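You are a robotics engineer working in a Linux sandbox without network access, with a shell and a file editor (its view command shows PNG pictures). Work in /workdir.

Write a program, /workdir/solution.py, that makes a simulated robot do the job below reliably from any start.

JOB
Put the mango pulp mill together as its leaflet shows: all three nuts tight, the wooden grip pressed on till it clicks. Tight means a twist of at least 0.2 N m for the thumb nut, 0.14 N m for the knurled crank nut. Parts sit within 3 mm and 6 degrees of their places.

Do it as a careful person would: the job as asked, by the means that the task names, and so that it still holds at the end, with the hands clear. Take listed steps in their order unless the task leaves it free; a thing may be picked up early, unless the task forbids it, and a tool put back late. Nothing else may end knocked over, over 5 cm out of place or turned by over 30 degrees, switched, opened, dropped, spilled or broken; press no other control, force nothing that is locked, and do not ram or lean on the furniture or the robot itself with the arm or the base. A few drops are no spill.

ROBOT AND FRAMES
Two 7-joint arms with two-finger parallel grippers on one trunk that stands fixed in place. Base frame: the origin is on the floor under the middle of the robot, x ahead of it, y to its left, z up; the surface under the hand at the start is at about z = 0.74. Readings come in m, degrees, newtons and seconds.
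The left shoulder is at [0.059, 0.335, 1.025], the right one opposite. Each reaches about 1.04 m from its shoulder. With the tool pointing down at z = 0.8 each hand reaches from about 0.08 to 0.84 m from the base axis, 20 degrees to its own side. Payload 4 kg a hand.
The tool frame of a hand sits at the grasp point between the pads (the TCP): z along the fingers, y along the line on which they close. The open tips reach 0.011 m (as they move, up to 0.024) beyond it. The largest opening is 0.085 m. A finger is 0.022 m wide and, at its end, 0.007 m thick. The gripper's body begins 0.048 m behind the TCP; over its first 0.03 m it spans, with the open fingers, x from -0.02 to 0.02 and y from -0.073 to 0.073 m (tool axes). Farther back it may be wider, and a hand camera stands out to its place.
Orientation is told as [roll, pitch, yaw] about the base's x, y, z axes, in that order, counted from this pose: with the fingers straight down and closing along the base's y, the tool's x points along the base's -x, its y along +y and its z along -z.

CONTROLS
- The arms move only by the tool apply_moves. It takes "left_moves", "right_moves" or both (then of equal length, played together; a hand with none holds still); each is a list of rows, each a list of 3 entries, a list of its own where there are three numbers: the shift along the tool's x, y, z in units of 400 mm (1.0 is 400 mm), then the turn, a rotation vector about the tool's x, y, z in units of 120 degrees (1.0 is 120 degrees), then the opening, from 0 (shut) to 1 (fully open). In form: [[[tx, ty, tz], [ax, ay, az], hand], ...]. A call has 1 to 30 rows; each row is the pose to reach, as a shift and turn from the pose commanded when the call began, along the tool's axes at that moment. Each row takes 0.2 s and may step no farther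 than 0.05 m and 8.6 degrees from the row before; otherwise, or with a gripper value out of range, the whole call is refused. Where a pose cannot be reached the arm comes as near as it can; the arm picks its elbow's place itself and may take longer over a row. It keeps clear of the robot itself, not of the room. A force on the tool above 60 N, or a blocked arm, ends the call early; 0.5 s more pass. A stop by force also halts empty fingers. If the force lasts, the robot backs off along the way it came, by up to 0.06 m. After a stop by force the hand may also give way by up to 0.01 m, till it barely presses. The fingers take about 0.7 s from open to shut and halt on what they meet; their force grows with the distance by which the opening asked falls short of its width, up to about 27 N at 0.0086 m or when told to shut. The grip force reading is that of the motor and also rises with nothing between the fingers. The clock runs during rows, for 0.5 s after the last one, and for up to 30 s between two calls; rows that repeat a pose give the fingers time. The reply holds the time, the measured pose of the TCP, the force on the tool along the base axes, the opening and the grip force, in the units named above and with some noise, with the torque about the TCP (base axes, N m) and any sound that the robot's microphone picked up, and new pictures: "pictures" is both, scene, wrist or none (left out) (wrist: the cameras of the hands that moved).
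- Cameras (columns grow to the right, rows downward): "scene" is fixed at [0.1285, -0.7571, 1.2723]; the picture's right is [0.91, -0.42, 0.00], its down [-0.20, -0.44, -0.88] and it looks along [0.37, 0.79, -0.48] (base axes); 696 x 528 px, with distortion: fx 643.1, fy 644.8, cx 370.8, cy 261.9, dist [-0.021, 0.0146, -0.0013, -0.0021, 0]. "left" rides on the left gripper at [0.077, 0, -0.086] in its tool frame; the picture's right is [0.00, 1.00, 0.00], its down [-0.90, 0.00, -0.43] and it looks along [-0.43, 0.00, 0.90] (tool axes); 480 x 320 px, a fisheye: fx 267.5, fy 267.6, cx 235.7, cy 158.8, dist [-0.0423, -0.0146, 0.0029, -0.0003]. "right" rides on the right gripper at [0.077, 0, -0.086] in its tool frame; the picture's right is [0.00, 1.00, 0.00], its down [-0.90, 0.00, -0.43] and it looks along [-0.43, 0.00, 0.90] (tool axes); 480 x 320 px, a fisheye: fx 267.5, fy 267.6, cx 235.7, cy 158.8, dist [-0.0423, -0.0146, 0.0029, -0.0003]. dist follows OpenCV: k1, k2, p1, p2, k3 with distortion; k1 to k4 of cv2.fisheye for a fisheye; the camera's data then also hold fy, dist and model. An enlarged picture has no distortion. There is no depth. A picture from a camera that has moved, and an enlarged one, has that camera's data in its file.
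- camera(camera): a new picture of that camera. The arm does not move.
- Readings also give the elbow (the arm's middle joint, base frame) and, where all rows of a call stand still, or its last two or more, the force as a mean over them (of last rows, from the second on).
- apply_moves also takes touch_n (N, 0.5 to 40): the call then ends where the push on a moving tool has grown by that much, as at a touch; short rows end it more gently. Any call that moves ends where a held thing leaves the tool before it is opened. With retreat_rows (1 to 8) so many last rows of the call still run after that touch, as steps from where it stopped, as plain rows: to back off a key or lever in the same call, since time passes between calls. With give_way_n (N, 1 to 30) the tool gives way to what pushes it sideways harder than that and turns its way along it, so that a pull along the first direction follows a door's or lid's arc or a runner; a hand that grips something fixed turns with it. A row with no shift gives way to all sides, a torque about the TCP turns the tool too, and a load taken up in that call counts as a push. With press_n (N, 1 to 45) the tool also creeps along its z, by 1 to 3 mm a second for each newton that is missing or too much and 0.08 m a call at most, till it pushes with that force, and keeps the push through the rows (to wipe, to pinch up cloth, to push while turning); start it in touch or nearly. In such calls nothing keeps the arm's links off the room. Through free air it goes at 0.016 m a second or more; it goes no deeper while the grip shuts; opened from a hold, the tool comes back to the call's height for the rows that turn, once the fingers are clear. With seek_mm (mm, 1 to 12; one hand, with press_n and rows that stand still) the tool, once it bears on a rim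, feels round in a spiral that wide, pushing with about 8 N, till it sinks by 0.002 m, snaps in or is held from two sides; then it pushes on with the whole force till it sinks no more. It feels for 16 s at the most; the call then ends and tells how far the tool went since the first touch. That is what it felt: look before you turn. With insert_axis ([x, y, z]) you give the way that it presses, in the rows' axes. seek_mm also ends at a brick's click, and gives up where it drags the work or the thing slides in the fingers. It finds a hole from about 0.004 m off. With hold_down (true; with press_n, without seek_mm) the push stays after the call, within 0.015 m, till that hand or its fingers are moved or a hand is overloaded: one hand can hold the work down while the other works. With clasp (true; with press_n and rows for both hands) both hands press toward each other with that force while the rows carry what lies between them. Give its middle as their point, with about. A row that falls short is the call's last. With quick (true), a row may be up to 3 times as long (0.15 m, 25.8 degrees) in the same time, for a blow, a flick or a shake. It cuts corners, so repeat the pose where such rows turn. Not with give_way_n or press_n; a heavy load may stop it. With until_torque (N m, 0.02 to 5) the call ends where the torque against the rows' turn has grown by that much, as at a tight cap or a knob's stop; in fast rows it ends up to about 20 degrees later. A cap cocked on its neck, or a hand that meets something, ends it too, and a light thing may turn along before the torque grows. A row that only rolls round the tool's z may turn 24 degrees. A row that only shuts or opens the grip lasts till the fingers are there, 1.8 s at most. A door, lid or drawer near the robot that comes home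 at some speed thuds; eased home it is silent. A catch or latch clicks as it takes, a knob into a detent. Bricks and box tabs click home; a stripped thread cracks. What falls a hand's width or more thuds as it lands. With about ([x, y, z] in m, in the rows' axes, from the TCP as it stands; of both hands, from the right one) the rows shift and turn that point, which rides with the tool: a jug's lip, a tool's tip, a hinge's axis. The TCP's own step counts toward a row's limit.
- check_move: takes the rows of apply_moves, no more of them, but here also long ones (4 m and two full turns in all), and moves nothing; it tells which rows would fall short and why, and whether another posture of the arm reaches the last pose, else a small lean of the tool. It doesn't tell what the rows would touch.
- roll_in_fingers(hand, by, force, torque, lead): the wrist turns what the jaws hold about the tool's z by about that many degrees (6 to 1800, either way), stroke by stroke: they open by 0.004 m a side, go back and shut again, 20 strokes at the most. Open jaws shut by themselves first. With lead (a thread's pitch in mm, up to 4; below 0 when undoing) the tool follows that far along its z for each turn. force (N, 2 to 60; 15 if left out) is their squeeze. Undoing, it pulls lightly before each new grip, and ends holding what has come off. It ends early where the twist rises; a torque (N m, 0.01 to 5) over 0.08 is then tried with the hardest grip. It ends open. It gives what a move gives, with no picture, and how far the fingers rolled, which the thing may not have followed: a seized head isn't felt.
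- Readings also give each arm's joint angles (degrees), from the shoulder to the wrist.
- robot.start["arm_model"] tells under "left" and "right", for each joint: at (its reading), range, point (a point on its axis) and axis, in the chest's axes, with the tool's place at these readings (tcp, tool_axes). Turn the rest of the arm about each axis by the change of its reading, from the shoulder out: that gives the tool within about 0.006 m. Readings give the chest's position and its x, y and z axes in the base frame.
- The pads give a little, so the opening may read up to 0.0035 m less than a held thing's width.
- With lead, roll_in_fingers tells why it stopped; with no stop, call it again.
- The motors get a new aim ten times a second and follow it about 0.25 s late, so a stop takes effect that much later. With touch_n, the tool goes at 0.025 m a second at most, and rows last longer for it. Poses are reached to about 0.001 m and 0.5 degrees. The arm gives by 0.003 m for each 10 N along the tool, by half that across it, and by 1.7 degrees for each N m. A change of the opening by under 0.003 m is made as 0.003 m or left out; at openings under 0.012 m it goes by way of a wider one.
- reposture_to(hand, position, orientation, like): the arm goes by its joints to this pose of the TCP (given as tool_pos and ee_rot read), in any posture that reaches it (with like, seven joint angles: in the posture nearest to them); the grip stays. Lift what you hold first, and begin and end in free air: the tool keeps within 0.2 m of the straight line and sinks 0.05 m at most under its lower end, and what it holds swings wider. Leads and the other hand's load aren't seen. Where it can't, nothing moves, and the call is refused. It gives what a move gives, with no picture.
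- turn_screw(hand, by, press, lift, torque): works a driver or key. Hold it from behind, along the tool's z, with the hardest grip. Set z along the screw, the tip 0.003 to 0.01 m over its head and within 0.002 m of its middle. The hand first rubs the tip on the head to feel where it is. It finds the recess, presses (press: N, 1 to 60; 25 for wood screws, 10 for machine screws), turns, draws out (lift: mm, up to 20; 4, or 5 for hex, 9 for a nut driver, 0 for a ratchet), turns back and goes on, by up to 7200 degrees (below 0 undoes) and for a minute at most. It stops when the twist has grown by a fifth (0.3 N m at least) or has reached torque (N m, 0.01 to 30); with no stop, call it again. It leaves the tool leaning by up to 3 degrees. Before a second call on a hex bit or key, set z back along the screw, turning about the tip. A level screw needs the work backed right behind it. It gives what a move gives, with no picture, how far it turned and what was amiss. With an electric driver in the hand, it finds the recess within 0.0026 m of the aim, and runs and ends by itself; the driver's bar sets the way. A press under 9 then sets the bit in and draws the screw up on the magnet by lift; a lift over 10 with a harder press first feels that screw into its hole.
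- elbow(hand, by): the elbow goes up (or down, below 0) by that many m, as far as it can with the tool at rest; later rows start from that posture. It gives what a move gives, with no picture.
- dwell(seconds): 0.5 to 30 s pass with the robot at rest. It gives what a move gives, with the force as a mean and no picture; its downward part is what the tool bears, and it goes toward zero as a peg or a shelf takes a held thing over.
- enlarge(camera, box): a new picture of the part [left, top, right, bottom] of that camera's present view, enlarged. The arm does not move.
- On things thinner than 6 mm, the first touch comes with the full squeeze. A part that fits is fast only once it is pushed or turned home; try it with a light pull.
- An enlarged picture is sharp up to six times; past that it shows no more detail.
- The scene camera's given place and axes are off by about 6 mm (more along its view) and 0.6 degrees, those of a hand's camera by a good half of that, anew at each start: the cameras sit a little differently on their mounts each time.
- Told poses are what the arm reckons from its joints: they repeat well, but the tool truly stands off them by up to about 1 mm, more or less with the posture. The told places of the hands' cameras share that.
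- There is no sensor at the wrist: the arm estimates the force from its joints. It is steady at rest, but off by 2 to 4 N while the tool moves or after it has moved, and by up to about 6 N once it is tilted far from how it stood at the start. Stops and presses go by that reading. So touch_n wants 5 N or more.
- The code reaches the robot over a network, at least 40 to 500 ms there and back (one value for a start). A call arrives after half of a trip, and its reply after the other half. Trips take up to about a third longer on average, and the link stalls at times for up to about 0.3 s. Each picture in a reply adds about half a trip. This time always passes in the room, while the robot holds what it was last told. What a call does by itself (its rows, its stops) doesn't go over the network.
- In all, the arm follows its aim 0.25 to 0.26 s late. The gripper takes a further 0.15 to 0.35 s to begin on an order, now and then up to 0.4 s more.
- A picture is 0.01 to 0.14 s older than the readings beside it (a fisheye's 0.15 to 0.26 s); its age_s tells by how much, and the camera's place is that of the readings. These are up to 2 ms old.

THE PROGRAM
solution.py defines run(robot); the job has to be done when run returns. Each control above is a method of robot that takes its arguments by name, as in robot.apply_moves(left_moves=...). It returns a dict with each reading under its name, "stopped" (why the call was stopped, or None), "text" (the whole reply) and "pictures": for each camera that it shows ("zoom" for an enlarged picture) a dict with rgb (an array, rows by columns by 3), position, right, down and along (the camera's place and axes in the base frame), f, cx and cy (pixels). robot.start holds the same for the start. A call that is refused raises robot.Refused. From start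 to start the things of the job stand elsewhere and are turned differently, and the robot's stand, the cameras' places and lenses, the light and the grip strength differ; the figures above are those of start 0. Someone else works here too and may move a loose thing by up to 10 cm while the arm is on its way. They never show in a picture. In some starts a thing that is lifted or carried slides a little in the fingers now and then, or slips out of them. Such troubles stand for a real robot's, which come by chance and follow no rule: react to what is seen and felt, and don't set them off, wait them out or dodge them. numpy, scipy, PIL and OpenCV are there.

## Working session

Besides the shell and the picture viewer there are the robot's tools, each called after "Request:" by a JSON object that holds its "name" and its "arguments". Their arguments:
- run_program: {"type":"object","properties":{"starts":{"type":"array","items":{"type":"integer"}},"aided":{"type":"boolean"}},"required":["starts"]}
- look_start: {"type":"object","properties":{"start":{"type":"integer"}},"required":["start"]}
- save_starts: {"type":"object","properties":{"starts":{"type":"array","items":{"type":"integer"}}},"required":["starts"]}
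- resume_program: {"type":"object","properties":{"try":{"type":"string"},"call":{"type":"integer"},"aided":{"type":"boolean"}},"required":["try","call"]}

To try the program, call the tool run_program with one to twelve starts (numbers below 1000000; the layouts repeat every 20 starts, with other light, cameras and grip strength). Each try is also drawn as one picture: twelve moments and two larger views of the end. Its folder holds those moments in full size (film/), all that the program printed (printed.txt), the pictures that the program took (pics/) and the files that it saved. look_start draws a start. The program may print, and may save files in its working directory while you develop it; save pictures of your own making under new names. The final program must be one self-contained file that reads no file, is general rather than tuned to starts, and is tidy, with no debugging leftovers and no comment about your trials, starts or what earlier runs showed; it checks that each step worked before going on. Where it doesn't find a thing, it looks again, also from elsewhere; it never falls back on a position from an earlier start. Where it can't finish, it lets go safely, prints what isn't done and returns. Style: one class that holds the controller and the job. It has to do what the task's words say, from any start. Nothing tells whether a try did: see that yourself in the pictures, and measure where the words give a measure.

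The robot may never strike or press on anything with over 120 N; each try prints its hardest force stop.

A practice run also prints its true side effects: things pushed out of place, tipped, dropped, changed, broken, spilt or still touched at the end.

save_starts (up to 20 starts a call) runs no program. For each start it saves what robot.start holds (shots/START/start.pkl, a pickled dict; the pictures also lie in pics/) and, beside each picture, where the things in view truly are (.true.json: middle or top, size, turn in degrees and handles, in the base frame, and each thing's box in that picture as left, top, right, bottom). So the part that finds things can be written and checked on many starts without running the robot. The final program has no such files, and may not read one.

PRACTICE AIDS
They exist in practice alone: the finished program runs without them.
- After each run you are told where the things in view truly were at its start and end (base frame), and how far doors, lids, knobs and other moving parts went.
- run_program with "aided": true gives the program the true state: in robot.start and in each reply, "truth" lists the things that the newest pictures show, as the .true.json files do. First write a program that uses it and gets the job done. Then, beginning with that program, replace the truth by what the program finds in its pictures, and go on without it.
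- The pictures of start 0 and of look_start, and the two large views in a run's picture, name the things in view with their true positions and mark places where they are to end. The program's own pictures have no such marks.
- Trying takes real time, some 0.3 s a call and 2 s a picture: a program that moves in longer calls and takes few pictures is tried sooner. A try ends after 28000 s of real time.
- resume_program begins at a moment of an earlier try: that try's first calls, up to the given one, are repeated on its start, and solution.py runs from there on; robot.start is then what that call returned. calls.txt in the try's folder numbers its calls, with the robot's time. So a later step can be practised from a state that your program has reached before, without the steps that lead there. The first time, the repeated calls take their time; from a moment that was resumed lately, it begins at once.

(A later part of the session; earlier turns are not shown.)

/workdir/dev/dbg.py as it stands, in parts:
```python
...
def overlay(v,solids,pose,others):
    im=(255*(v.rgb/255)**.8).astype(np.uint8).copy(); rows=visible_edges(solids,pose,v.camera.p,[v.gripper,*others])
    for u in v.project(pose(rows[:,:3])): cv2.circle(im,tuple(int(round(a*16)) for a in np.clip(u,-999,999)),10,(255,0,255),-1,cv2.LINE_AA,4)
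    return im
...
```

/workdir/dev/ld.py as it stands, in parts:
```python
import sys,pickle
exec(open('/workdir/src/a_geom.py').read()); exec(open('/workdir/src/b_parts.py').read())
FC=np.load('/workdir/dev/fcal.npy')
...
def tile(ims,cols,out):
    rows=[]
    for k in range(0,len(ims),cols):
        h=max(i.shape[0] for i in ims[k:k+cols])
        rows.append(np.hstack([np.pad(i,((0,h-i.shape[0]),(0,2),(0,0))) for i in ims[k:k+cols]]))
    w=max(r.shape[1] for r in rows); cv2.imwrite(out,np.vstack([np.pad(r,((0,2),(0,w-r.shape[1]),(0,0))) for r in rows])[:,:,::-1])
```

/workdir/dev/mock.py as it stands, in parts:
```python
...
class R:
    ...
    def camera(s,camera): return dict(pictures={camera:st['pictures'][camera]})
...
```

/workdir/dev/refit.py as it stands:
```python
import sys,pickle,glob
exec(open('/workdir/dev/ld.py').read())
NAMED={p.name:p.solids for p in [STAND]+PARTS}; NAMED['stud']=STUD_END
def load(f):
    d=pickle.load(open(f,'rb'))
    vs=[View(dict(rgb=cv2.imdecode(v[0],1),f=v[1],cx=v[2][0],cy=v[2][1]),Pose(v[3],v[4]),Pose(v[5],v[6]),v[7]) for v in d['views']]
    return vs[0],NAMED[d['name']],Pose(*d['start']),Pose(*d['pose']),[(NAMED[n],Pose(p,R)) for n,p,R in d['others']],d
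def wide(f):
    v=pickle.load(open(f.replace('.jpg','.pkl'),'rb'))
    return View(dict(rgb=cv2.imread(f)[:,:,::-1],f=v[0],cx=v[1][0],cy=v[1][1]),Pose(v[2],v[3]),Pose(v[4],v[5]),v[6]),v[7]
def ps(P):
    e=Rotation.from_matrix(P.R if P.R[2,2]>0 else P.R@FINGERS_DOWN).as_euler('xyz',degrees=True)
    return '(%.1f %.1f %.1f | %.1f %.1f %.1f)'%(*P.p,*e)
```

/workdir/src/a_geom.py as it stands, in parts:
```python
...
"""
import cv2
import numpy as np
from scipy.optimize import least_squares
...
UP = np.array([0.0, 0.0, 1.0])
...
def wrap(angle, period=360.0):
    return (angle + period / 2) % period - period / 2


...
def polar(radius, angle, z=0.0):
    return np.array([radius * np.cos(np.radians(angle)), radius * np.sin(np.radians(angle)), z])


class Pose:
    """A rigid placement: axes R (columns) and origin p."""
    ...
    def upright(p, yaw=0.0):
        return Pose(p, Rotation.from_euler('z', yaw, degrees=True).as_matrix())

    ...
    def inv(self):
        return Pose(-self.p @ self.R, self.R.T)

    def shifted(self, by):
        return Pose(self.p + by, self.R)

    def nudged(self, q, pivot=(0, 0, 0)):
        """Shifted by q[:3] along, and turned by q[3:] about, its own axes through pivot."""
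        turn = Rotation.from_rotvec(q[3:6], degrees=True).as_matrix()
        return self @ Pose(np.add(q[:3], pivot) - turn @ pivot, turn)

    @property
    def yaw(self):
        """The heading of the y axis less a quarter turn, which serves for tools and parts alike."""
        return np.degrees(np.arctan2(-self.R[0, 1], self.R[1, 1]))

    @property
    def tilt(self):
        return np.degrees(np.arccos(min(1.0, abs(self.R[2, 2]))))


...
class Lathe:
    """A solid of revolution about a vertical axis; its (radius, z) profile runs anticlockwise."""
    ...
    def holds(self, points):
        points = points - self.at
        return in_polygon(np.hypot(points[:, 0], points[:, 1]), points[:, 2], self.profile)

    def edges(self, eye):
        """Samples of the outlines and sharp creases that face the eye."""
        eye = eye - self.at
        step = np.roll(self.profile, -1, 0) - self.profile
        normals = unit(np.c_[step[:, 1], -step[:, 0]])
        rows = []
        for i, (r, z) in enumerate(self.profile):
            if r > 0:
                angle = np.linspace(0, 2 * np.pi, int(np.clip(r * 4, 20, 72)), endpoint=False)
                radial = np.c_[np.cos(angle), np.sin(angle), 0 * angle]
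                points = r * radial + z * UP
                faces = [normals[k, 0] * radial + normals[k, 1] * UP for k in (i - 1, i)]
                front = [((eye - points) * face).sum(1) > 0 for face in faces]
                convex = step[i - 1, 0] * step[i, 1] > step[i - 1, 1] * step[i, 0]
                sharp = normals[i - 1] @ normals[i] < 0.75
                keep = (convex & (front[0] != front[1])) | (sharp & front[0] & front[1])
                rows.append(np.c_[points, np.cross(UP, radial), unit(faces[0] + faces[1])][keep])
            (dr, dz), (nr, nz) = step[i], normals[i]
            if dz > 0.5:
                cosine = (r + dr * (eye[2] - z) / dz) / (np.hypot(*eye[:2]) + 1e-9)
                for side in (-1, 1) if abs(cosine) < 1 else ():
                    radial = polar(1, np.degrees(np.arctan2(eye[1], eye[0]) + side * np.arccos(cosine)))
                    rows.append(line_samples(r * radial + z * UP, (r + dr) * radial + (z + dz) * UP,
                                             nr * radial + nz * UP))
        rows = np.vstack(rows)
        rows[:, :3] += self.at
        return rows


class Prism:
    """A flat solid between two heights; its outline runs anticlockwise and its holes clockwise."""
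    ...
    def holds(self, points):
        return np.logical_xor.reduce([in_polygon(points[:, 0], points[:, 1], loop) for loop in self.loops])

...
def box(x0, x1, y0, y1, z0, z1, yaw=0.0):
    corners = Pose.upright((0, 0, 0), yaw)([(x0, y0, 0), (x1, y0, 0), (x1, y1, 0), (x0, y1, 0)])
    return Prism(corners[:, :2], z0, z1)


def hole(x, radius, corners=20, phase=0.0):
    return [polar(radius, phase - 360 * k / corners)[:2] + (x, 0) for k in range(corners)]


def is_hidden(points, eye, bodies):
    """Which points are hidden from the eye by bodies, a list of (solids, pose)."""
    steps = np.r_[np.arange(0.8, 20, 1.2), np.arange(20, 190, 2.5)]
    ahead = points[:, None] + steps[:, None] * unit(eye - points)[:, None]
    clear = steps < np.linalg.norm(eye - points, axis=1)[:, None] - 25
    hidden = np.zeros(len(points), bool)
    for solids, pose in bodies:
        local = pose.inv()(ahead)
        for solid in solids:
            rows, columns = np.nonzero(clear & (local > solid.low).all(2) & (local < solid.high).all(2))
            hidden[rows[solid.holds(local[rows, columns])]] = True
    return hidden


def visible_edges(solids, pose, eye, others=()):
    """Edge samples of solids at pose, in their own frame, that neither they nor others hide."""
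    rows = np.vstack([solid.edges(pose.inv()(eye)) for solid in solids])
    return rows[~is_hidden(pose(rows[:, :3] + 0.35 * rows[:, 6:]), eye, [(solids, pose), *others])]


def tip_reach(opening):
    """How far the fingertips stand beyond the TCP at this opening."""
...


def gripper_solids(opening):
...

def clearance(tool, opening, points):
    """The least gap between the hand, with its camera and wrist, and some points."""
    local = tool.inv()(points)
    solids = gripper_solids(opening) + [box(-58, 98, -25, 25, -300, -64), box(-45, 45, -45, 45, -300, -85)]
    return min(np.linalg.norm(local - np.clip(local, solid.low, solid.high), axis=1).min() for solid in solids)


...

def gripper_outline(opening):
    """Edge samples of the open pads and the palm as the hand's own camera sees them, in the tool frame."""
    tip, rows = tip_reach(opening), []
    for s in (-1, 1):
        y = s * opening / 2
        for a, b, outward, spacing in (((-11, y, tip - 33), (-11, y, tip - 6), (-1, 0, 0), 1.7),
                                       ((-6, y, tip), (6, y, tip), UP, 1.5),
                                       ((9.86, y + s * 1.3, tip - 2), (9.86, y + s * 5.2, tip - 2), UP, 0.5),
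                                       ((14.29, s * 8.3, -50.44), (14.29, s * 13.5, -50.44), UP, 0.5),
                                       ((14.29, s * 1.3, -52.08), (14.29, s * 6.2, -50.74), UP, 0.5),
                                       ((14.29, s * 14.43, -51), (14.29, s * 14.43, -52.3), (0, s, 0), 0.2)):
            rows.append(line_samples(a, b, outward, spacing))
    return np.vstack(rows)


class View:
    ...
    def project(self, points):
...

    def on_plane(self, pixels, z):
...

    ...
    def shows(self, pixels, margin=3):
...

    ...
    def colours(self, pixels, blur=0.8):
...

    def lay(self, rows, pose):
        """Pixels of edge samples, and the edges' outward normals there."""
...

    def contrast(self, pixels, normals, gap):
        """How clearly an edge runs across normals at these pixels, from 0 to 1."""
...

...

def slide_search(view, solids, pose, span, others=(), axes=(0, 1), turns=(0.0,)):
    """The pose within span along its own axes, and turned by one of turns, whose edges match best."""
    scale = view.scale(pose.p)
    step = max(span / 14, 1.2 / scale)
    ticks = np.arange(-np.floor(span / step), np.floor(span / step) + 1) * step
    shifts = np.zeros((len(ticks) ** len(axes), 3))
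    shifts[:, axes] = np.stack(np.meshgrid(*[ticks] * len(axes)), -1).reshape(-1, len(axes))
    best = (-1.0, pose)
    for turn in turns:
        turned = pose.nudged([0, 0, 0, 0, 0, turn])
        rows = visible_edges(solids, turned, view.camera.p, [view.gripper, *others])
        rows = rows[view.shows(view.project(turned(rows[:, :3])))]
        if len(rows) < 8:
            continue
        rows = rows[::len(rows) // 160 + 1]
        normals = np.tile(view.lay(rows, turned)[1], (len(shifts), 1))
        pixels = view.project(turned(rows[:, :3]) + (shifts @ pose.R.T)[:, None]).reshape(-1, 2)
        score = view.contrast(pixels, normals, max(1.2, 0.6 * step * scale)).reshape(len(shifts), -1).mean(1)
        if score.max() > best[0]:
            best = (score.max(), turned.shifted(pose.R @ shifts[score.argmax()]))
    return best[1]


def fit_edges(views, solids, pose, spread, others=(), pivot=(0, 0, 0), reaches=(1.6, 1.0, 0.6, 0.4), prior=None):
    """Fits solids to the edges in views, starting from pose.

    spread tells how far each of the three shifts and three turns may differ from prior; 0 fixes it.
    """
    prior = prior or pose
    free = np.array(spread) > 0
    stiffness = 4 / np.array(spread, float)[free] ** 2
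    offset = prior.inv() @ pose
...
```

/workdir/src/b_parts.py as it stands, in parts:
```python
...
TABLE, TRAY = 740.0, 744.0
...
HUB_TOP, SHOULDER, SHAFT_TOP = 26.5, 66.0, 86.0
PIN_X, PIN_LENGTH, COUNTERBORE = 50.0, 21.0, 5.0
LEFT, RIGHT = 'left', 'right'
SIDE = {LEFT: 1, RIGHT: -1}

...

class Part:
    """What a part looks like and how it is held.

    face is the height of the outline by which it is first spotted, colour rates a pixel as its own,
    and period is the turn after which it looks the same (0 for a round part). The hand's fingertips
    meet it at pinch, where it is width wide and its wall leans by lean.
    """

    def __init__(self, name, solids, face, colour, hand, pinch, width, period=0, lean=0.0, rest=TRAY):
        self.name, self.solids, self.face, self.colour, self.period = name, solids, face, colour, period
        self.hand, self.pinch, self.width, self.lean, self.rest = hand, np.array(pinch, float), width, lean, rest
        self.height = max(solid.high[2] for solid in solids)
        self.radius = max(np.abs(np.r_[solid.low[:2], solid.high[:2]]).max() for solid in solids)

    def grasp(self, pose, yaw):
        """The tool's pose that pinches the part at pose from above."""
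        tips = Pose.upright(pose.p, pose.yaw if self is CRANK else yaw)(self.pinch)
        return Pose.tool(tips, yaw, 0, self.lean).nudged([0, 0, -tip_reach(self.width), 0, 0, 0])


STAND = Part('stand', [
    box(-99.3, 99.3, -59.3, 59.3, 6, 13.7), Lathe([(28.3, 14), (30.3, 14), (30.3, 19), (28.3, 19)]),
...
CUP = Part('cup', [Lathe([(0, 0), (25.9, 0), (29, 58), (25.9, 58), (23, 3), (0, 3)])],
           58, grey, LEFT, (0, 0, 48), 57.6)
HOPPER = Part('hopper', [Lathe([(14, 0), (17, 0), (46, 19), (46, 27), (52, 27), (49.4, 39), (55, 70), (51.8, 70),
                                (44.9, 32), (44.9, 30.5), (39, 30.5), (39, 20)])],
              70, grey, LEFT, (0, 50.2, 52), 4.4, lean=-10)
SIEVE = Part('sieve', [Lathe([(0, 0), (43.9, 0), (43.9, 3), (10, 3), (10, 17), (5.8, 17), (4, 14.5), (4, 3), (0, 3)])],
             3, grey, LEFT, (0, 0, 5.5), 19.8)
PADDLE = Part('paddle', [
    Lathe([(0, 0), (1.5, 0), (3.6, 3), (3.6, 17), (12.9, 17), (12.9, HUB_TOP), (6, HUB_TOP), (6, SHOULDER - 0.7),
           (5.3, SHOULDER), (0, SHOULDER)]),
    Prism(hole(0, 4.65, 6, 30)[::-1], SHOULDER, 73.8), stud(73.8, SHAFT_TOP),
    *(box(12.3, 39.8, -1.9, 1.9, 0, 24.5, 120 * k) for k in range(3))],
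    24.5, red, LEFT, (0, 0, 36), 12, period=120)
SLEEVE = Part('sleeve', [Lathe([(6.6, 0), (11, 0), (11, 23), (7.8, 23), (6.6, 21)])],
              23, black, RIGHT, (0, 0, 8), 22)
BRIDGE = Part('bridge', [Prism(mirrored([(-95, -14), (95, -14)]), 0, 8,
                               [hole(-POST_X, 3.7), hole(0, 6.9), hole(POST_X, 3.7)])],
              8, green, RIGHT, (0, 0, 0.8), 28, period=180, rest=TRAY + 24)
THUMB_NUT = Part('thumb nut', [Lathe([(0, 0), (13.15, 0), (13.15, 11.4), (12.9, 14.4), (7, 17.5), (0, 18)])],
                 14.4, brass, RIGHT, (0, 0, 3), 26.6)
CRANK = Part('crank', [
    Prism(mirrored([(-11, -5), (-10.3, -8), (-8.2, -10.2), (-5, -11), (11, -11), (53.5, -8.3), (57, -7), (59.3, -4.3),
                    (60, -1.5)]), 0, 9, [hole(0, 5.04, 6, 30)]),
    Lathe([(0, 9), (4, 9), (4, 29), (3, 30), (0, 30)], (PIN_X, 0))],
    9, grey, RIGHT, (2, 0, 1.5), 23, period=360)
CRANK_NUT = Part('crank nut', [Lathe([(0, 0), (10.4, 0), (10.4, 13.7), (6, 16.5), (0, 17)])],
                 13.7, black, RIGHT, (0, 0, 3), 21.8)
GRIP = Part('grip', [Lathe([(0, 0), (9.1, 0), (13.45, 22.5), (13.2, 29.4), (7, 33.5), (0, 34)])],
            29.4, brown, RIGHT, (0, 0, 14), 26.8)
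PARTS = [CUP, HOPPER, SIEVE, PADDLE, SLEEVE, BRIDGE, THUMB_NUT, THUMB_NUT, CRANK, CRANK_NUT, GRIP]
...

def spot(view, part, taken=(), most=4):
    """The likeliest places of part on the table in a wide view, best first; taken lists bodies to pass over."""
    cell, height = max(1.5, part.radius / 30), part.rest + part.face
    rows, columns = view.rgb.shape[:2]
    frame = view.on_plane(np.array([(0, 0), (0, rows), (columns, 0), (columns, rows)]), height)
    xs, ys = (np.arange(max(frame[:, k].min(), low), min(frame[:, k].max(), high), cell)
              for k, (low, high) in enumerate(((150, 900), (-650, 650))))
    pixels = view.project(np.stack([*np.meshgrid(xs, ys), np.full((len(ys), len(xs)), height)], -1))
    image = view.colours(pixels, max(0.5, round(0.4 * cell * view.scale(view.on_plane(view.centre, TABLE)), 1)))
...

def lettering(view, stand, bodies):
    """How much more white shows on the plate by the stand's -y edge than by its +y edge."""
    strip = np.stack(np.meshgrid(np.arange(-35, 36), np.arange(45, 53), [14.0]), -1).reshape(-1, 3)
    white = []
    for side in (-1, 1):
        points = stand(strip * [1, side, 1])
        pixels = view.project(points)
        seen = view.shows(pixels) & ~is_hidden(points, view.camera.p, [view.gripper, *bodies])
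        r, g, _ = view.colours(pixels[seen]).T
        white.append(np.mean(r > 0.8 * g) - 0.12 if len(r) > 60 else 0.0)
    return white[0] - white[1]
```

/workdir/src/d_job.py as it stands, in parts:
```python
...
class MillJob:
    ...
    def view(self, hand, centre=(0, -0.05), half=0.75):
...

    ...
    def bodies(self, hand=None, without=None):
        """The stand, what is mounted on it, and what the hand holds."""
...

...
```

```bash
cd /workdir; mkdir -p old/v17; cp src/*.py old/v17/; python3 - <<'E'
import re
p='src/a_geom.py'; s=open(p).read()
def rep(a,b):
    global s
    assert s.count(a)==1,(a,s.count(a)); s=s.replace(a,b)
rep('import cv2\n','from contextlib import contextmanager\nfrom functools import cached_property\n\nimport cv2\n')
rep('''    @property
    def yaw(self):''','''    def spun(self, angle, centre):
        """Turned about the vertical through centre."""
        return Pose.upright(centre, angle) @ self.shifted(-np.asarray(centre, float))

    @property
    def yaw(self):''')
rep("np.degrees(np.arccos(min(1.0, abs(self.R[2, 2]))))","np.degrees(np.arccos(np.clip(self.R[2, 2], -1, 1)))")
rep('''    def edges(self, eye):
        """Samples of the outlines''','''    @cached_property
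    def skin(self):
        """Points spread over the surface."""
        rings = np.vstack([np.linspace(a, b, int(np.linalg.norm(b - a) / 9) + 2)
                           for a, b in zip(self.profile, self.profile[1:])])
        return self.at + [polar(r, angle, z) for r, z in np.unique(rings, axis=0)
                          for angle in np.linspace(0, 360, 4 * int(r / 4 + 2), endpoint=False)]

    def edges(self, eye):
        """Samples of the outlines''')
rep('''    def edges(self, eye):
        rows = []
        bottom, top''','''    @cached_property
    def skin(self):
        loop = self.loops[0]
        rim = np.vstack([np.linspace(a, b, int(np.linalg.norm(b - a) / 7) + 1, endpoint=False)
                         for a, b in zip(loop, np.roll(loop, -1, 0))])
        return np.vstack([np.c_[rim, np.full(len(rim), z)] for z in (self.low[2], self.high[2])])

    def edges(self, eye):
        rows = []
        bottom, top''')
rep('''def is_hidden(''','''def corners(solids):
    return np.vstack([np.stack(np.meshgrid(*zip(solid.low, solid.high)), -1).reshape(-1, 3) for solid in solids])


def skin_of(bodies):
    """Points spread over bodies, a list of (solids, pose)."""
    return np.vstack([pose(solid.skin) for solids, pose in bodies for solid in solids])


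def is_hidden(''')
rep('''    """Which points are hidden from the eye by bodies, a list of (solids, pose)."""''','''    """Which points are hidden from the eye by bodies."""''')
rep('''    corners = Pose.upright((0, 0, 0), yaw)([(x0, y0, 0), (x1, y0, 0), (x1, y1, 0), (x0, y1, 0)])
    return Prism(corners[:, :2], z0, z1)''','''    outline = Pose.upright((0, 0, 0), yaw)([(x0, y0, 0), (x1, y0, 0), (x1, y1, 0), (x0, y1, 0)])
    return Prism(outline[:, :2], z0, z1)''')
rep('''def hole(x, radius, corners=20, phase=0.0):
    return [polar(radius, phase - 360 * k / corners)[:2] + (x, 0) for k in range(corners)]''','''def hole(x, radius, sides=20, phase=0.0):
    return [polar(radius, phase - 360 * k / sides)[:2] + (x, 0) for k in range(sides)]''')
a=s.index('def clearance('); b=s.index('def gripper_outline')
s=s[:a]+'''CAMERA_AND_WRIST = [box(-58, 98, -25, 25, -300, -64), box(-45, 45, -45, 45, -300, -85)]


def clearance(tool, opening, points):
    """The least gap between the hand, with its camera and wrist, and some points."""
    local = tool.inv()(points)
    local = local[(np.abs(local[:, :2]) < 115).all(1)]
    return min(np.linalg.norm(local - np.clip(local, solid.low, solid.high), axis=1).min(initial=99)
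               for solid in gripper_solids(opening) + CAMERA_AND_WRIST)


def lowest_tip(tool, opening):
    return tool([(x, y, tip_reach(opening)) for x in (-11, 11) for y in (-opening / 2 - 7, opening / 2 + 7)])[:, 2].min()


'''+s[b:]
a=s.index('def slide_search('); b=s.index('def fit_edges')
s=s[:a]+'''def slide_search(view, solids, pose, span, others=(), ways=np.eye(3)[:2], turns=(0.0,), centre=None):
    """The pose whose edges match best: within span along ways, and spun about centre by one of turns."""
    scale = view.scale(pose.p)
    step = max(span / 14, 1.2 / scale)
    ticks = np.arange(-np.floor(span / step), np.floor(span / step) + 1) * step
    shifts = np.stack(np.meshgrid(*[ticks] * len(ways)), -1).reshape(-1, len(ways)) @ ways
    best = (-1.0, pose)
    for turn in turns:
        turned = pose.spun(turn, pose.p if centre is None else centre)
        rows = visible_edges(solids, turned, view.camera.p, [view.gripper, *others])
        rows = rows[view.shows(view.project(turned(rows[:, :3])))]
        if len(rows) < 8:
            continue
        rows = rows[::len(rows) // 160 + 1]
        normals = np.tile(view.lay(rows, turned)[1], (len(shifts), 1))
        pixels = view.project(turned(rows[:, :3]) + shifts[:, None]).reshape(-1, 2)
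        score = view.contrast(pixels, normals, max(1.2, 0.6 * step * scale)).reshape(len(shifts), -1).mean(1)
        if score.max() > best[0]:
            best = (score.max(), turned.shifted(shifts[score.argmax()]))
    return best[1]


'''+s[b:]
open(p,'w').write(s)

p='src/b_parts.py'; s=open(p).read()
a=s.index('class Part:'); b=s.index('STAND = Part')
s=s[:a]+'''def bored(radius, depth, profile):
    """A round part with a chamfered blind bore in its foot."""
    return [Lathe([(0, depth), (radius, depth), (radius, 1), (radius + 1, 0), *profile])]


class Part:
    """What a part looks like and how it is held.

    face is the height of the outline by which it is first spotted, colour rates a pixel as its own,
    and period is the turn after which it looks the same (0 for a round part). The hand's fingertips
    meet it at pinch, where it is width wide and its wall leans by lean. After a fall it may lie
    at one of the tilts in lies, and is then pinched at the height waist.
    """

    def __init__(self, name, solids, face, colour, hand, pinch, width, period=0, lean=0.0, rest=TRAY, lies=(), waist=0.0):
        self.name, self.solids, self.face, self.colour, self.period = name, solids, face, colour, period
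        self.hand, self.pinch, self.width, self.lean, self.rest = hand, np.array(pinch, float), width, lean, rest
        self.lies, self.waist, self.middle = lies, waist, face / 2 * UP
        self.height = max(solid.high[2] for solid in solids)
        self.radius = np.abs(corners(solids)[:, :2]).max()

    def lowest(self, pose):
        return skin_of([(self.solids, pose)])[:, 2].min()

    def laid(self, pose, place):
        """The part turned as at pose, with its middle over place and its lowest point at place's height."""
        return pose.shifted(place - np.r_[pose(self.middle)[:2], self.lowest(pose)])

    def bearing(self, pose):
        """The heading that the tool has to keep to, one way round or the other, or None if any will do."""
        if TOPPLED < pose.tilt < 160:
            return np.degrees(np.arctan2(pose.R[1, 2], pose.R[0, 2]))
        return pose.yaw if self.period >= 180 and self.hand else None

    def grasp(self, pose, yaw, pitch=0.0):
        """The tool's pose that pinches the part at pose, near this yaw and leaning by pitch."""
        if self.bearing(pose) is not None:
            yaw += wrap(self.bearing(pose) - yaw, 180)
        if pose.tilt > TOPPLED:
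            tips = Pose.tool(pose(self.waist * UP), yaw, pitch).nudged([0, self.pinch[1], 4, 0, 0, 0])
        else:
            facing = pose.nudged([0, 0, 0, 0, 0, wrap(yaw - pose.yaw)])
            tips = Pose((pose if self.period == 360 else facing)(self.pinch), facing.R) @ Pose.tool((0, 0, 0), 0, pitch, self.lean)
        tool = tips.nudged([0, 0, -tip_reach(self.width), 0, 0, 0])
        return tool.shifted(max(0, self.lowest(pose) + 0.8 - lowest_tip(tool, self.width)) * UP)


'''+s[b:]
rep("PIN_X, PIN_LENGTH, COUNTERBORE = 50.0, 21.0, 5.0\n","PIN_X, PIN_LENGTH, COUNTERBORE = 50.0, 21.0, 5.0\nTOPPLED = 38.0\n")
rep("(0, 0, 48), 57.6)","(0, 0, 48), 57.6, lies=(10, 87, 180), waist=40)")
rep("4.4, lean=-10)","4.4, lean=-10, lies=(14, 31, 86), waist=60)")
rep("(0, 0, 5.5), 19.8)","(0, 0, 5.5), 19.8, lies=(8,))")
rep("12, period=120)","12, period=120, lies=(-10, 10, -107), waist=48)")
rep("(0, 0, 8), 22)","(0, 0, 8), 22, lies=(20, 90), waist=13)")
rep("period=180, rest=TRAY + 24)","period=180, rest=TRAY + 24, lies=(0, 10))")
rep("[Lathe([(0, 0), (13.15, 0), (13.15, 11.4), (12.9, 14.4), (7, 17.5), (0, 18)])]","bored(3.2, 12, [(13.15, 0), (13.15, 11.4), (12.9, 14.4), (7, 17.5), (0, 18)])")
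rep("(0, 0, 3), 26.6)","(0, 0, 3), 26.6, lies=(20, 90, 180), waist=8)")
rep("23, period=360)","23, period=360, lies=(-9, 9))")
rep("[Lathe([(0, 0), (10.4, 0), (10.4, 13.7), (6, 16.5), (0, 17)])]","bored(3.2, 12, [(10.4, 0), (10.4, 13.7), (6, 16.5), (0, 17)])")
rep("(0, 0, 3), 21.8)","(0, 0, 3), 21.8, lies=(20, 90, 180), waist=8)")
rep("[Lathe([(0, 0), (9.1, 0), (13.45, 22.5), (13.2, 29.4), (7, 33.5), (0, 34)])]","bored(4.3, 21, [(9.1, 0), (13.45, 22.5), (13.2, 29.4), (7, 33.5), (0, 34)])")
rep("(0, 0, 14), 26.8)","(0, 0, 14), 26.8, lies=(79, 180), waist=24)")
a=s.index('def spot('); b=s.index('def lettering')
s=s[:a]+'''def match_outline(part, field, tint, cell):
    """How well the standing part matches at each cell of a top view, and at which yaw."""
    edges = np.vstack([solid.edges(1e5 * UP) for solid in part.solids])
    edges = edges[(np.abs(edges[:, 2] - part.face) < 2.5) & (np.abs(edges[:, 5]) < 0.1)]
    half = int(np.linalg.norm(edges[:, :2], axis=1).max() / cell) + 2
    ticks = np.arange(-half, half + 1) * cell
    patch = np.stack([*np.meshgrid(ticks, ticks), np.full((len(ticks),) * 2, part.face - 1.0)], -1).reshape(-1, 3)
    best, best_yaw = np.zeros_like(tint), np.zeros_like(tint)
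    for yaw in np.arange(0, part.period or 1, np.degrees(2 / half)):
        turn = Pose.upright((0, 0, 0), yaw)
        column, row = np.round(turn(edges[:, :3])[:, :2] / cell).astype(int).T + half
        double = 2 * (np.arctan2(edges[:, 4], edges[:, 3]) + np.radians(yaw + 90))
        score = 0
        for k, wave in enumerate((np.cos, np.sin)):
            kernel = np.zeros((len(ticks),) * 2, np.float32)
            np.add.at(kernel, (row, column), wave(double) / len(edges))
            score = score + cv2.filter2D(field[..., k], -1, kernel, borderType=cv2.BORDER_CONSTANT)
        local = turn.inv()(patch)
        body = np.any([s.holds(local) & (s.low[2] < part.face - 1 < s.high[2]) for s in part.solids], 0)
        kernel = (body / body.sum()).reshape(len(ticks), -1).astype(np.float32)
        score = score * cv2.filter2D(tint, -1, kernel, borderType=cv2.BORDER_CONSTANT)
        best_yaw[score > best] = yaw
        best = np.maximum(best, score)
    return best, best_yaw


def match_blot(part, field, tint, cell):
    """How much of the part's colour, within edges that run all ways, lies about each cell of a top view."""
    size = min(part.radius, 40) / cell
    edges = cv2.GaussianBlur(np.linalg.norm(field, axis=2), (0, 0), 0.7 * size)
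    straight = np.linalg.norm(cv2.GaussianBlur(field, (0, 0), 0.7 * size), axis=2)
    return 5 * cv2.GaussianBlur(tint, (0, 0), 0.4 * size) * (edges - straight), np.zeros_like(tint)


def spot(view, part, taken=(), match=match_outline):
    """The likeliest places of part on the table in a wide view, best first; taken lists bodies to pass over."""
    cell, height = max(1.5, part.radius / 30), part.rest + part.face
    rows, columns = view.rgb.shape[:2]
    frame = view.on_plane(np.array([(0, 0), (0, rows), (columns, 0), (columns, rows)]), height)
    xs, ys = (np.arange(max(frame[:, k].min(), low), min(frame[:, k].max(), high), cell)
              for k, (low, high) in enumerate(((150, 900), (-650, 650))))
    pixels = view.project(np.stack([*np.meshgrid(xs, ys), np.full((len(ys), len(xs)), height)], -1))
    image = view.colours(pixels, max(0.5, round(0.4 * cell * view.scale(view.on_plane(view.centre, TABLE)), 1)))
    usable = view.shows(pixels)
    for solids, pose in taken:
        outline = (view.on_plane(view.project(pose(corners(solids))), height)[:, :2] - (xs[0], ys[0])) / cell
        usable &= cv2.fillConvexPoly(np.zeros(usable.shape, np.uint8), cv2.convexHull(outline.astype(np.int32)), 1) == 0
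    gx, gy = (cv2.Sobel(image, cv2.CV_32F, *order, scale=1 / 8) for order in ((1, 0), (0, 1)))
    field = np.stack([(gx * gx - gy * gy).sum(2), (2 * gx * gy).sum(2)], -1)
    strength = (np.linalg.norm(field, axis=2) + 1e-6) ** 0.5
    field *= (usable * np.tanh(strength / (0.04 * image.mean(2) + 2)) / strength ** 2)[..., None].astype(np.float32)
    score, yaws = match(part, field, (part.colour(*np.moveaxis(image, 2, 0)) * usable).astype(np.float32), cell)
    places, least = [], max(0.1, 0.4 * score.max())
    while len(places) < 4 and score.max() > least:
        row, column = np.unravel_index(score.argmax(), score.shape)
        places.append(Pose.upright((xs[column], ys[row], part.rest), yaws[row, column]))
        cv2.circle(score, (int(column), int(row)), int(max(18, part.radius / 2) / cell), 0, -1)
    return places


def fit_standing(view, part, pose, span, others):
    near = slide_search(view, part.solids, pose, span, others, turns=np.arange(-6, 7, 2) if part.period else [0])
    return fit_edges([view], part.solids, near, [3, 3, 2, 0, 0, 3 * bool(part.period)], others)


def fit_fallen(view, part, place, span, others):
    """The best fit of the part within span of place, among the ways in which it can lie."""
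    step = np.clip(np.degrees(5 / max(part.radius, part.height / 2)), 3, 15)
    fits = []
    for tilt in part.lies:
        pose = part.laid(Pose().nudged([0, 0, 0, 0, tilt, 0]), place)
        for turns in np.array_split(np.arange(0, 360, step), 2) if tilt != 180 else [[0]]:
            near = slide_search(view, part.solids, pose, span, others, turns=turns, centre=place)
            fits.append(fit_edges([view], part.solids, near, [2, 2, 2, 6, 6, 6 * bool(part.period)], others,
                                  pivot=part.middle, reaches=(4, 2.5, 1.6, 1.0, 0.6, 0.4)))
    return max(fits, key=lambda fit: fit.support)


'''+s[b:]
open(p,'w').write(s)
E
cat > dev/t_fall.py <<'E'
exec(open('/workdir/dev/refit.py').read())
import time
ORDER=[SLEEVE,THUMB_NUT,THUMB_NUT,CRANK_NUT,GRIP,CRANK,BRIDGE,PADDLE,SIEVE,CUP,HOPPER]
NAMES={'cup':'pulp cup','hopper':'mill hopper','sieve':'sieve disc','paddle':'mill paddle','sleeve':'shaft sleeve','bridge':'mill bridge','thumb nut':'thumb nut','crank':'mill crank','crank nut':'knurled crank nut','grip':'crank grip'}
if sys.argv[1]=='blot':
  for S in (20,25,26,34,37):
    for n,part in enumerate(ORDER):
        try: v,T=wide(f'runs/018_start{S}/k_{n}_wide.jpg')
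        except Exception: continue
        c=[t for t in T if t['name']==NAMES[part.name]]
        g=spot(v,part,match=match_blot)
        print(S,part.name,[(t['tilt'],[int(np.linalg.norm(p.p[:2]-np.array(t['centre'][:2])*1e3)) for p in g]) for t in c])
else:
  ims=[]
  for a in sys.argv[1:]:
    S,n=a.split(':'); part=ORDER[int(n)]
    for tag in ('far','near'):
        v,T=wide(f'runs/018_start{S}/k_{n}_{tag}.jpg')
        c=min([t for t in T if t['name']==NAMES[part.name]],key=lambda t:np.linalg.norm(v.project(np.array(t['centre'])*1e3)-np.array(v.rgb.shape[1::-1])/2))
        place=np.r_[np.array(c['centre'][:2])*1e3+[3,-2],TRAY]; t0=time.time()
        a=fit_standing(v,part,Pose.upright(place,c['yaw']),14,[]); b=fit_fallen(v,part,place,14 if part.radius<20 else 24,[])
        print(S,part.name,tag,'true tilt',c['tilt'],'stand %.2f'%a.support,'fallen %.2f tilt %.0f low %.1f'%(b.support,b.pose.tilt,part.lowest(b.pose)),'%.1fs'%(time.time()-t0),flush=True)
        ims.append(cv2.resize(overlay(v,[(part.solids,b.pose)]),(300,300)))
  tile(ims,6,'v/a.png')
E
python3 dev/t_fall.py blot; python3 dev/t_fall.py 20:4 25:4 26:4 20:3 25:7 34:7 26:10 34:1 37:4
```

```text
20 sleeve [(0, [2, 538, 183, 246])]
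20 thumb nut [(0, [2, 84]), (0, [83, 1])]
20 thumb nut [(0, [109, 4]), (0, [2, 106])]
20 crank nut [(86, [189, 512, 6, 527])]
20 grip [(80, [308, 56, 7, 59])]
20 crank [(0, [327, 296, 98, 85])]
20 bridge [(0, [201, 412, 206, 75])]
20 paddle [(0, [6, 13, 24, 23])]
20 sieve [(0, [7, 15, 136, 15])]
20 cup [(0, [8, 271, 216, 10])]
20 hopper [(0, [13, 21, 20, 26])]
25 sleeve [(0, [6, 199, 279, 496])]
25 thumb nut [(0, [0, 81]), (0, [84, 4])]
25 thumb nut [(0, [2, 95]), (0, [95, 2])]
25 crank nut [(0, [207, 3, 534, 528])]
25 grip [(80, [81, 189, 76, 136])]
25 crank [(0, [89, 65, 85, 128])]
25 bridge [(0, [77, 74, 29, 27])]
25 paddle [(10, [7, 25, 19, 15])]
25 sieve [(0, [8, 14, 22, 16])]
25 cup [(0, [95, 115, 115, 7])]
25 hopper [(0, [16, 14, 24, 44])]
26 sleeve [(0, [1, 273, 309, 491])]
26 thumb nut [(0, [67, 3]), (0, [2, 63])]
26 thumb nut [(0, [3, 67]), (0, [63, 3])]
26 crank nut [(0, [198, 4, 533, 532])]
26 grip [(80, [313, 7, 97, 75])]
26 crank [(0, [84, 75, 279, 107])]
26 bridge [(0, [387, 220, 76, 75])]
26 paddle [(0, [5, 13, 19, 25])]
26 sieve [(0, [4, 16, 23, 22])]
26 cup [(0, [131, 113, 137, 12])]
26 hopper [(29, [25, 27, 66, 8])]
34 sleeve [(0, [180, 519, 4, 532])]
34 thumb nut [(0, [1, 67]), (0, [69, 4])]
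34 thumb nut [(0, [1, 45]), (0, [45, 2])]
34 crank nut [(0, [191, 2, 538, 534])]
34 grip [(0, [0, 76, 97, 215])]
34 crank [(0, [345, 358, 327, 377])]
34 bridge [(0, [74, 243, 81, 203])]
34 paddle [(10, [4, 20, 23, 15])]
34 sieve [(0, [11, 9, 128, 17])]
34 cup [(0, [12, 6, 16, 65])]
34 hopper [(0, [17, 10, 26, 40])]
37 sleeve [(0, [2, 479, 377, 201])]
37 thumb nut [(0, [4, 65]), (0, [64, 3])]
37 thumb nut [(0, [5, 48, 305]), (0, [52, 7, 331])]
37 crank nut [(0, [209, 479, 4, 403])]
37 grip [(0, [247, 87, 70, 6])]
37 crank [(0, [309, 279, 194, 331])]
37 bridge [(0, [246, 76, 77, 243])]
37 paddle [(0, [5, 25, 15, 22])]
37 sieve [(0, [9, 13, 15, 333])]
37 cup [(0, [136, 8, 116, 204])]
20 grip far true tilt 80 stand 0.31 fallen 0.73 tilt 77 low 744.6 0.8s
20 grip near true tilt 80 stand 0.43 fallen 0.67 tilt 80 low 744.6 0.8s
25 grip far true tilt 80 stand 0.32 fallen 0.81 tilt 81 low 743.0 0.7s
25 grip near true tilt 80 stand 0.41 fallen 0.78 tilt 81 low 744.6 0.8s
26 grip far true tilt 80 stand 0.31 fallen 0.75 tilt 81 low 743.9 0.7s
26 grip near true tilt 80 stand 0.35 fallen 0.80 tilt 81 low 745.3 0.7s
20 crank nut far true tilt 86 stand 0.55 fallen 0.72 tilt 86 low 742.8 1.0s
20 crank nut near true tilt 86 stand 0.39 fallen 0.84 tilt 86 low 743.6 1.1s
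25 paddle far true tilt 10 stand 0.70 fallen 0.88 tilt 9 low 741.9 9.8s
25 paddle near true tilt 10 stand 0.55 fallen 0.90 tilt 9 low 742.8 10.6s
34 paddle far true tilt 10 stand 0.72 fallen 0.82 tilt 10 low 742.5 10.1s
34 paddle near true tilt 10 stand 0.55 fallen 0.88 tilt 10 low 742.5 10.2s
26 hopper far true tilt 29 stand 0.24 fallen 0.54 tilt 31 low 743.0 8.7s
26 hopper near true tilt 29 stand 0.33 fallen 0.61 tilt 30 low 745.1 8.5s
34 thumb nut far true tilt 0 stand 0.88 fallen 0.88 tilt 10 low 748.1 1.2s
34 thumb nut near true tilt 0 stand 0.86 fallen 0.94 tilt 14 low 744.1 1.3s
37 grip far true tilt 0 stand 0.75 fallen 0.49 tilt 179 low 748.5 0.7s
37 grip near true tilt 0 stand 0.77 fallen 0.30 tilt 75 low 743.8 0.8s
```

View /workdir/v/a.png

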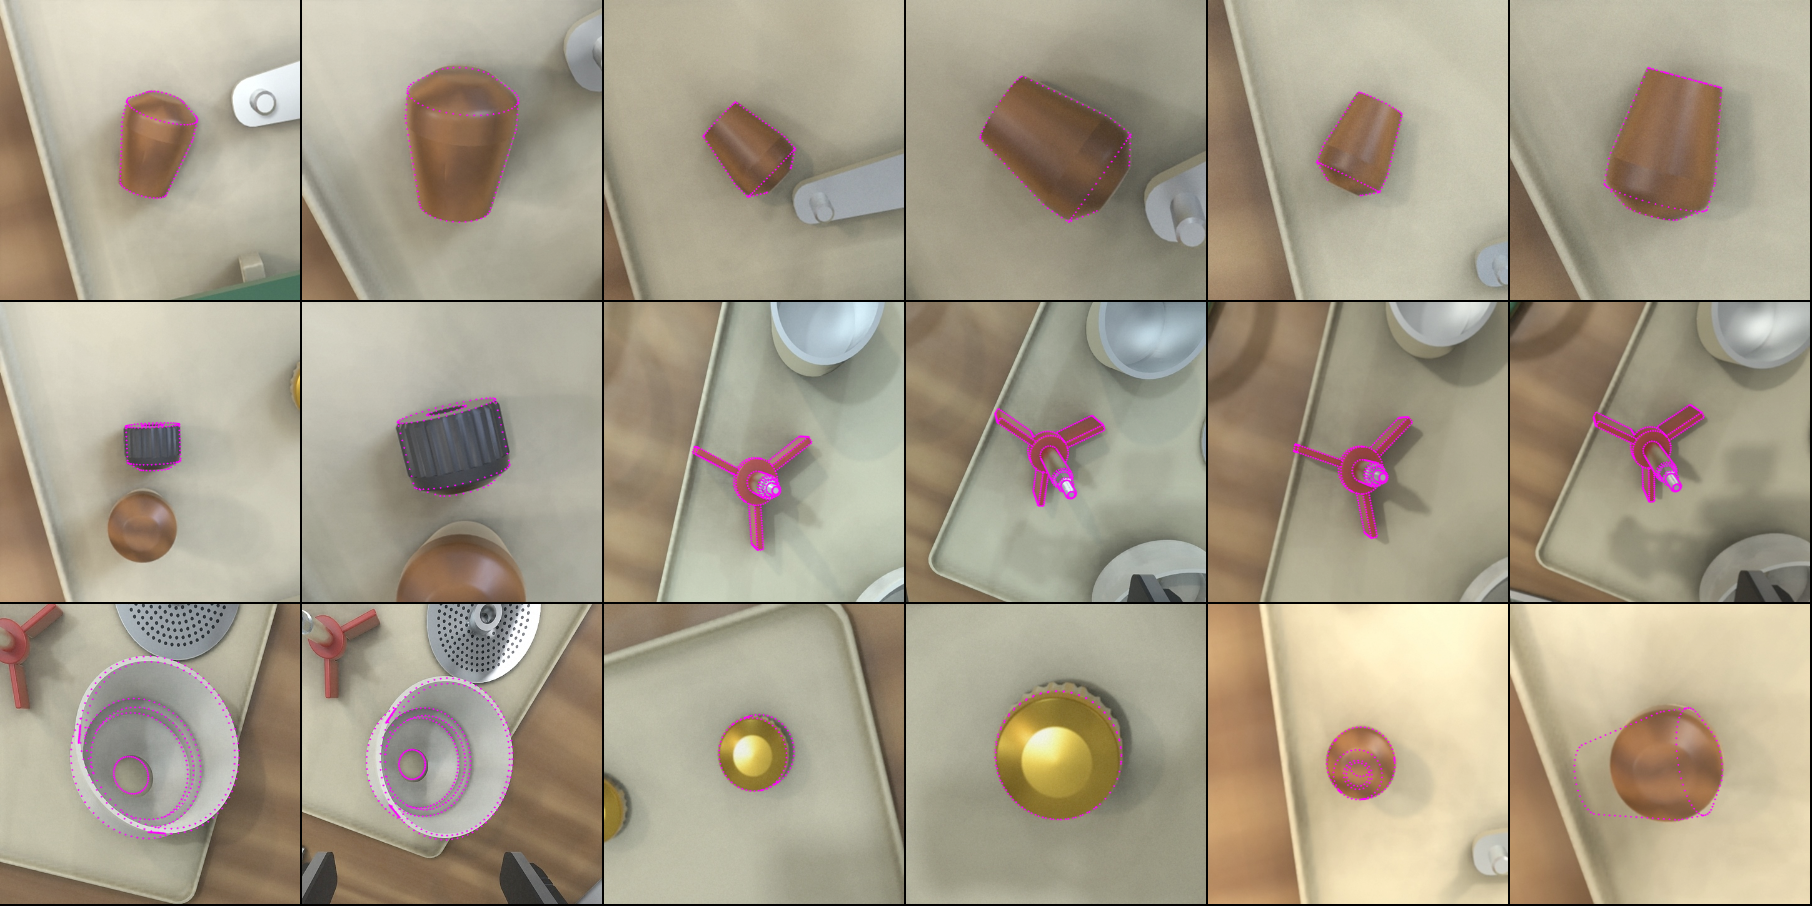

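```bash
cd /workdir; python3 - <<'E'
p='src/b_parts.py'; s=open(p).read()
s=s.replace('lies=(20, 90),','lies=(90,),').replace('lies=(20, 90, 180)','lies=(90, 180)')
s=s.replace('''    return 5 * cv2.GaussianBlur(tint, (0, 0), 0.4 * size) * (edges - straight), np.zeros_like(tint)''','''    colour = cv2.GaussianBlur(tint, (0, 0), 0.4 * size) - 0.8 * cv2.GaussianBlur(tint, (0, 0), 1.5 * size)
    return 20 * colour * (edges - straight), np.zeros_like(tint)''')
s=s.replace('int(max(18, part.radius / 2) / cell)','int(max(18, 0.8 * part.radius) / cell)')
s=s.replace('"""How much of the part\'s colour, within edges that run all ways, lies about each cell of a top view."""','"""How clearly a blot of the part\'s colour, with edges all round it, shows at each cell of a top view."""')
open(p,'w').write(s)
E
python3 dev/t_fall.py blot | grep -E "grip|nut|paddle|hopper|cup|sleeve" | grep -v thumb | awk '{printf "%s | ", $0} NR%3==0{print ""}'; echo
cat > dev/t_fall2.py <<'E'
exec(open('/workdir/dev/refit.py').read())
P={p.name:p for p in PARTS}
import collections
R=collections.defaultdict(list)
for f in sorted(glob.glob('runs/017_start*/fit*.pkl')):
    d=pickle.load(open(f,'rb'))
    if d['name'] in ('thumb nut','crank nut','grip','sleeve') and d['spread']==[2,2,0,0,0,0]:
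        v,sol,st,po,oth,d=load(f); part=P[d['name']]
        a=fit_standing(v,part,po,7,oth); b=fit_fallen(v,part,po.p,10,oth)
        R[part.name].append((a.support,b.support))
        if b.support>a.support-0.12: print(f,part.name,'stand %.2f fallen %.2f tilt %.0f'%(a.support,b.support,b.pose.tilt),'cam z %.0f'%v.camera.p[2],flush=True)
for n,r in R.items(): r=np.array(r); print(n,len(r),np.percentile(r[:,0],[0,10,50]).round(2),np.percentile(r[:,1],[50,90,100]).round(2))
E
python3 dev/t_fall2.py; ls runs/017_start13/wide*jpg; grep -A12 "slipped" runs/017_start13/log.txt | grep -i "TRUE.*paddle"
```

```text
20 sleeve [(0, [2, 183, 246, 394])] | 20 crank nut [(86, [189, 6, 296, 170])] | 20 grip [(80, [7, 10, 269, 298])] | 
20 paddle [(0, [6])] | 20 cup [(0, [8, 270, 21, 15])] | 20 hopper [(0, [14, 29, 39, 90])] | 
25 sleeve [(0, [6, 199, 279, 121])] | 25 crank nut [(0, [207, 3, 208, 189])] | 25 grip [(80, [15, 6, 183, 98])] | 
25 paddle [(10, [7])] | 25 cup [(0, [34, 430, 11, 156])] | 25 hopper [(0, [77, 177, 44, 23])] | 
26 sleeve [(0, [1, 182, 272, 309])] | 26 crank nut [(0, [198, 4, 181, 322])] | 26 grip [(80, [7, 313, 10, 323])] | 
26 paddle [(0, [5])] | 26 cup [(0, [13, 15, 14, 140])] | 26 hopper [(29, [70, 29, 185, 64])] | 
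34 sleeve [(0, [180, 4, 409, 266])] | 34 crank nut [(0, [2, 192, 207, 415])] | 34 grip [(0, [1, 138, 165, 357])] | 
34 paddle [(10, [4])] | 34 cup [(0, [150, 233, 206, 141])] | 34 hopper [(0, [26, 83, 175, 30])] | 
37 sleeve [(0, [2, 377, 201, 179])] | 37 crank nut [(0, [209, 3, 403, 191])] | 37 grip [(0, [158, 124, 5, 326])] | 
37 paddle [(0, [6])] | 37 cup [(0, [8, 136, 14, 114])] | 
runs/017_start10/fit099.pkl crank nut stand 0.79 fallen 0.71 tilt 174 cam z 884
runs/017_start16/fit050.pkl crank nut stand 0.55 fallen 0.50 tilt 90 cam z 1158
runs/017_start18/fit050.pkl crank nut stand 0.47 fallen 0.44 tilt 90 cam z 1156
runs/017_start18/fit086.pkl crank nut stand 0.45 fallen 0.47 tilt 177 cam z 1156
runs/017_start18/fit092.pkl thumb nut stand 0.97 fallen 0.88 tilt 178 cam z 889
runs/017_start3/fit104.pkl crank nut stand 0.79 fallen 0.68 tilt 173 cam z 891
runs/017_start4/fit059.pkl crank nut stand 0.50 fallen 0.52 tilt 87 cam z 1153
runs/017_start7/fit114.pkl crank nut stand 0.57 fallen 0.59 tilt 89 cam z 1163
runs/017_start8/fit050.pkl crank nut stand 0.55 fallen 0.64 tilt 170 cam z 1153
runs/017_start8/fit127.pkl crank nut stand 0.59 fallen 0.64 tilt 89 cam z 1153
runs/017_start9/fit062.pkl crank nut stand 0.45 fallen 0.59 tilt 169 cam z 1153
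sleeve 20 [0.86 0.87 0.92] [0.43 0.53 0.59]
thumb nut 44 [0.77 0.82 0.87] [0.57 0.61 0.88]
crank nut 23 [0.45 0.47 0.63] [0.59 0.68 0.74]
grip 21 [0.7  0.75 0.79] [0.41 0.5  0.56]
runs/017_start13/wide0007.jpg
runs/017_start13/wide0012.jpg
runs/017_start13/wide0021.jpg
runs/017_start13/wide0023.jpg
runs/017_start13/wide0048.jpg
runs/017_start13/wide0097.jpg
runs/017_start13/wide0102.jpg
runs/017_start13/wide0107.jpg
runs/017_start13/wide0112.jpg
runs/017_start13/wide0117.jpg
runs/017_start13/wide0122.jpg
runs/017_start13/wide0127.jpg
runs/017_start13/wide0133.jpg
  TRUE mill paddle [0.404, 0.224, 0.768] yaw 99.0 tilt 108 [0.726, 0.811]
```

```bash
cd /workdir; grep -n "crank nut" old/v17/b_parts.py; ls old; cat > /tmp/q.py <<'E'
exec(open('/workdir/dev/refit.py').read())
ims=[]
for f in ['runs/017_start18/fit050.pkl','runs/017_start9/fit062.pkl','runs/017_start4/fit059.pkl','runs/017_start10/fit099.pkl','runs/017_start3/fit104.pkl']:
    v,sol,st,po,oth,d=load(f); a=fit_standing(v,CRANK_NUT,po,7,oth)
    c=v.project(a.pose([0,0,9])); w=int(18*v.scale(a.pose.p)); sl=np.s_[max(0,int(c[1])-w):int(c[1])+w,max(0,int(c[0])-w):int(c[0])+w]
    ims.append(cv2.resize((255*(v.rgb/255)**.6).astype(np.uint8)[sl],(360,360),interpolation=cv2.INTER_CUBIC))
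    ims.append(cv2.resize(overlay(v,[(CRANK_NUT.solids,a.pose)],k=3,gam=.6)[3*sl[0].start:3*sl[0].stop,3*sl[1].start:3*sl[1].stop],(360,360)))
tile(ims[0::2]+ims[1::2],5,'v/a.png')
E
python3 /tmp/q.py
```

```text
97:CRANK_NUT = Part('crank nut', [Lathe([(0, 0), (10.4, 0), (10.4, 13.7), (6, 16.5), (0, 17)])],
src_v0
v17
```

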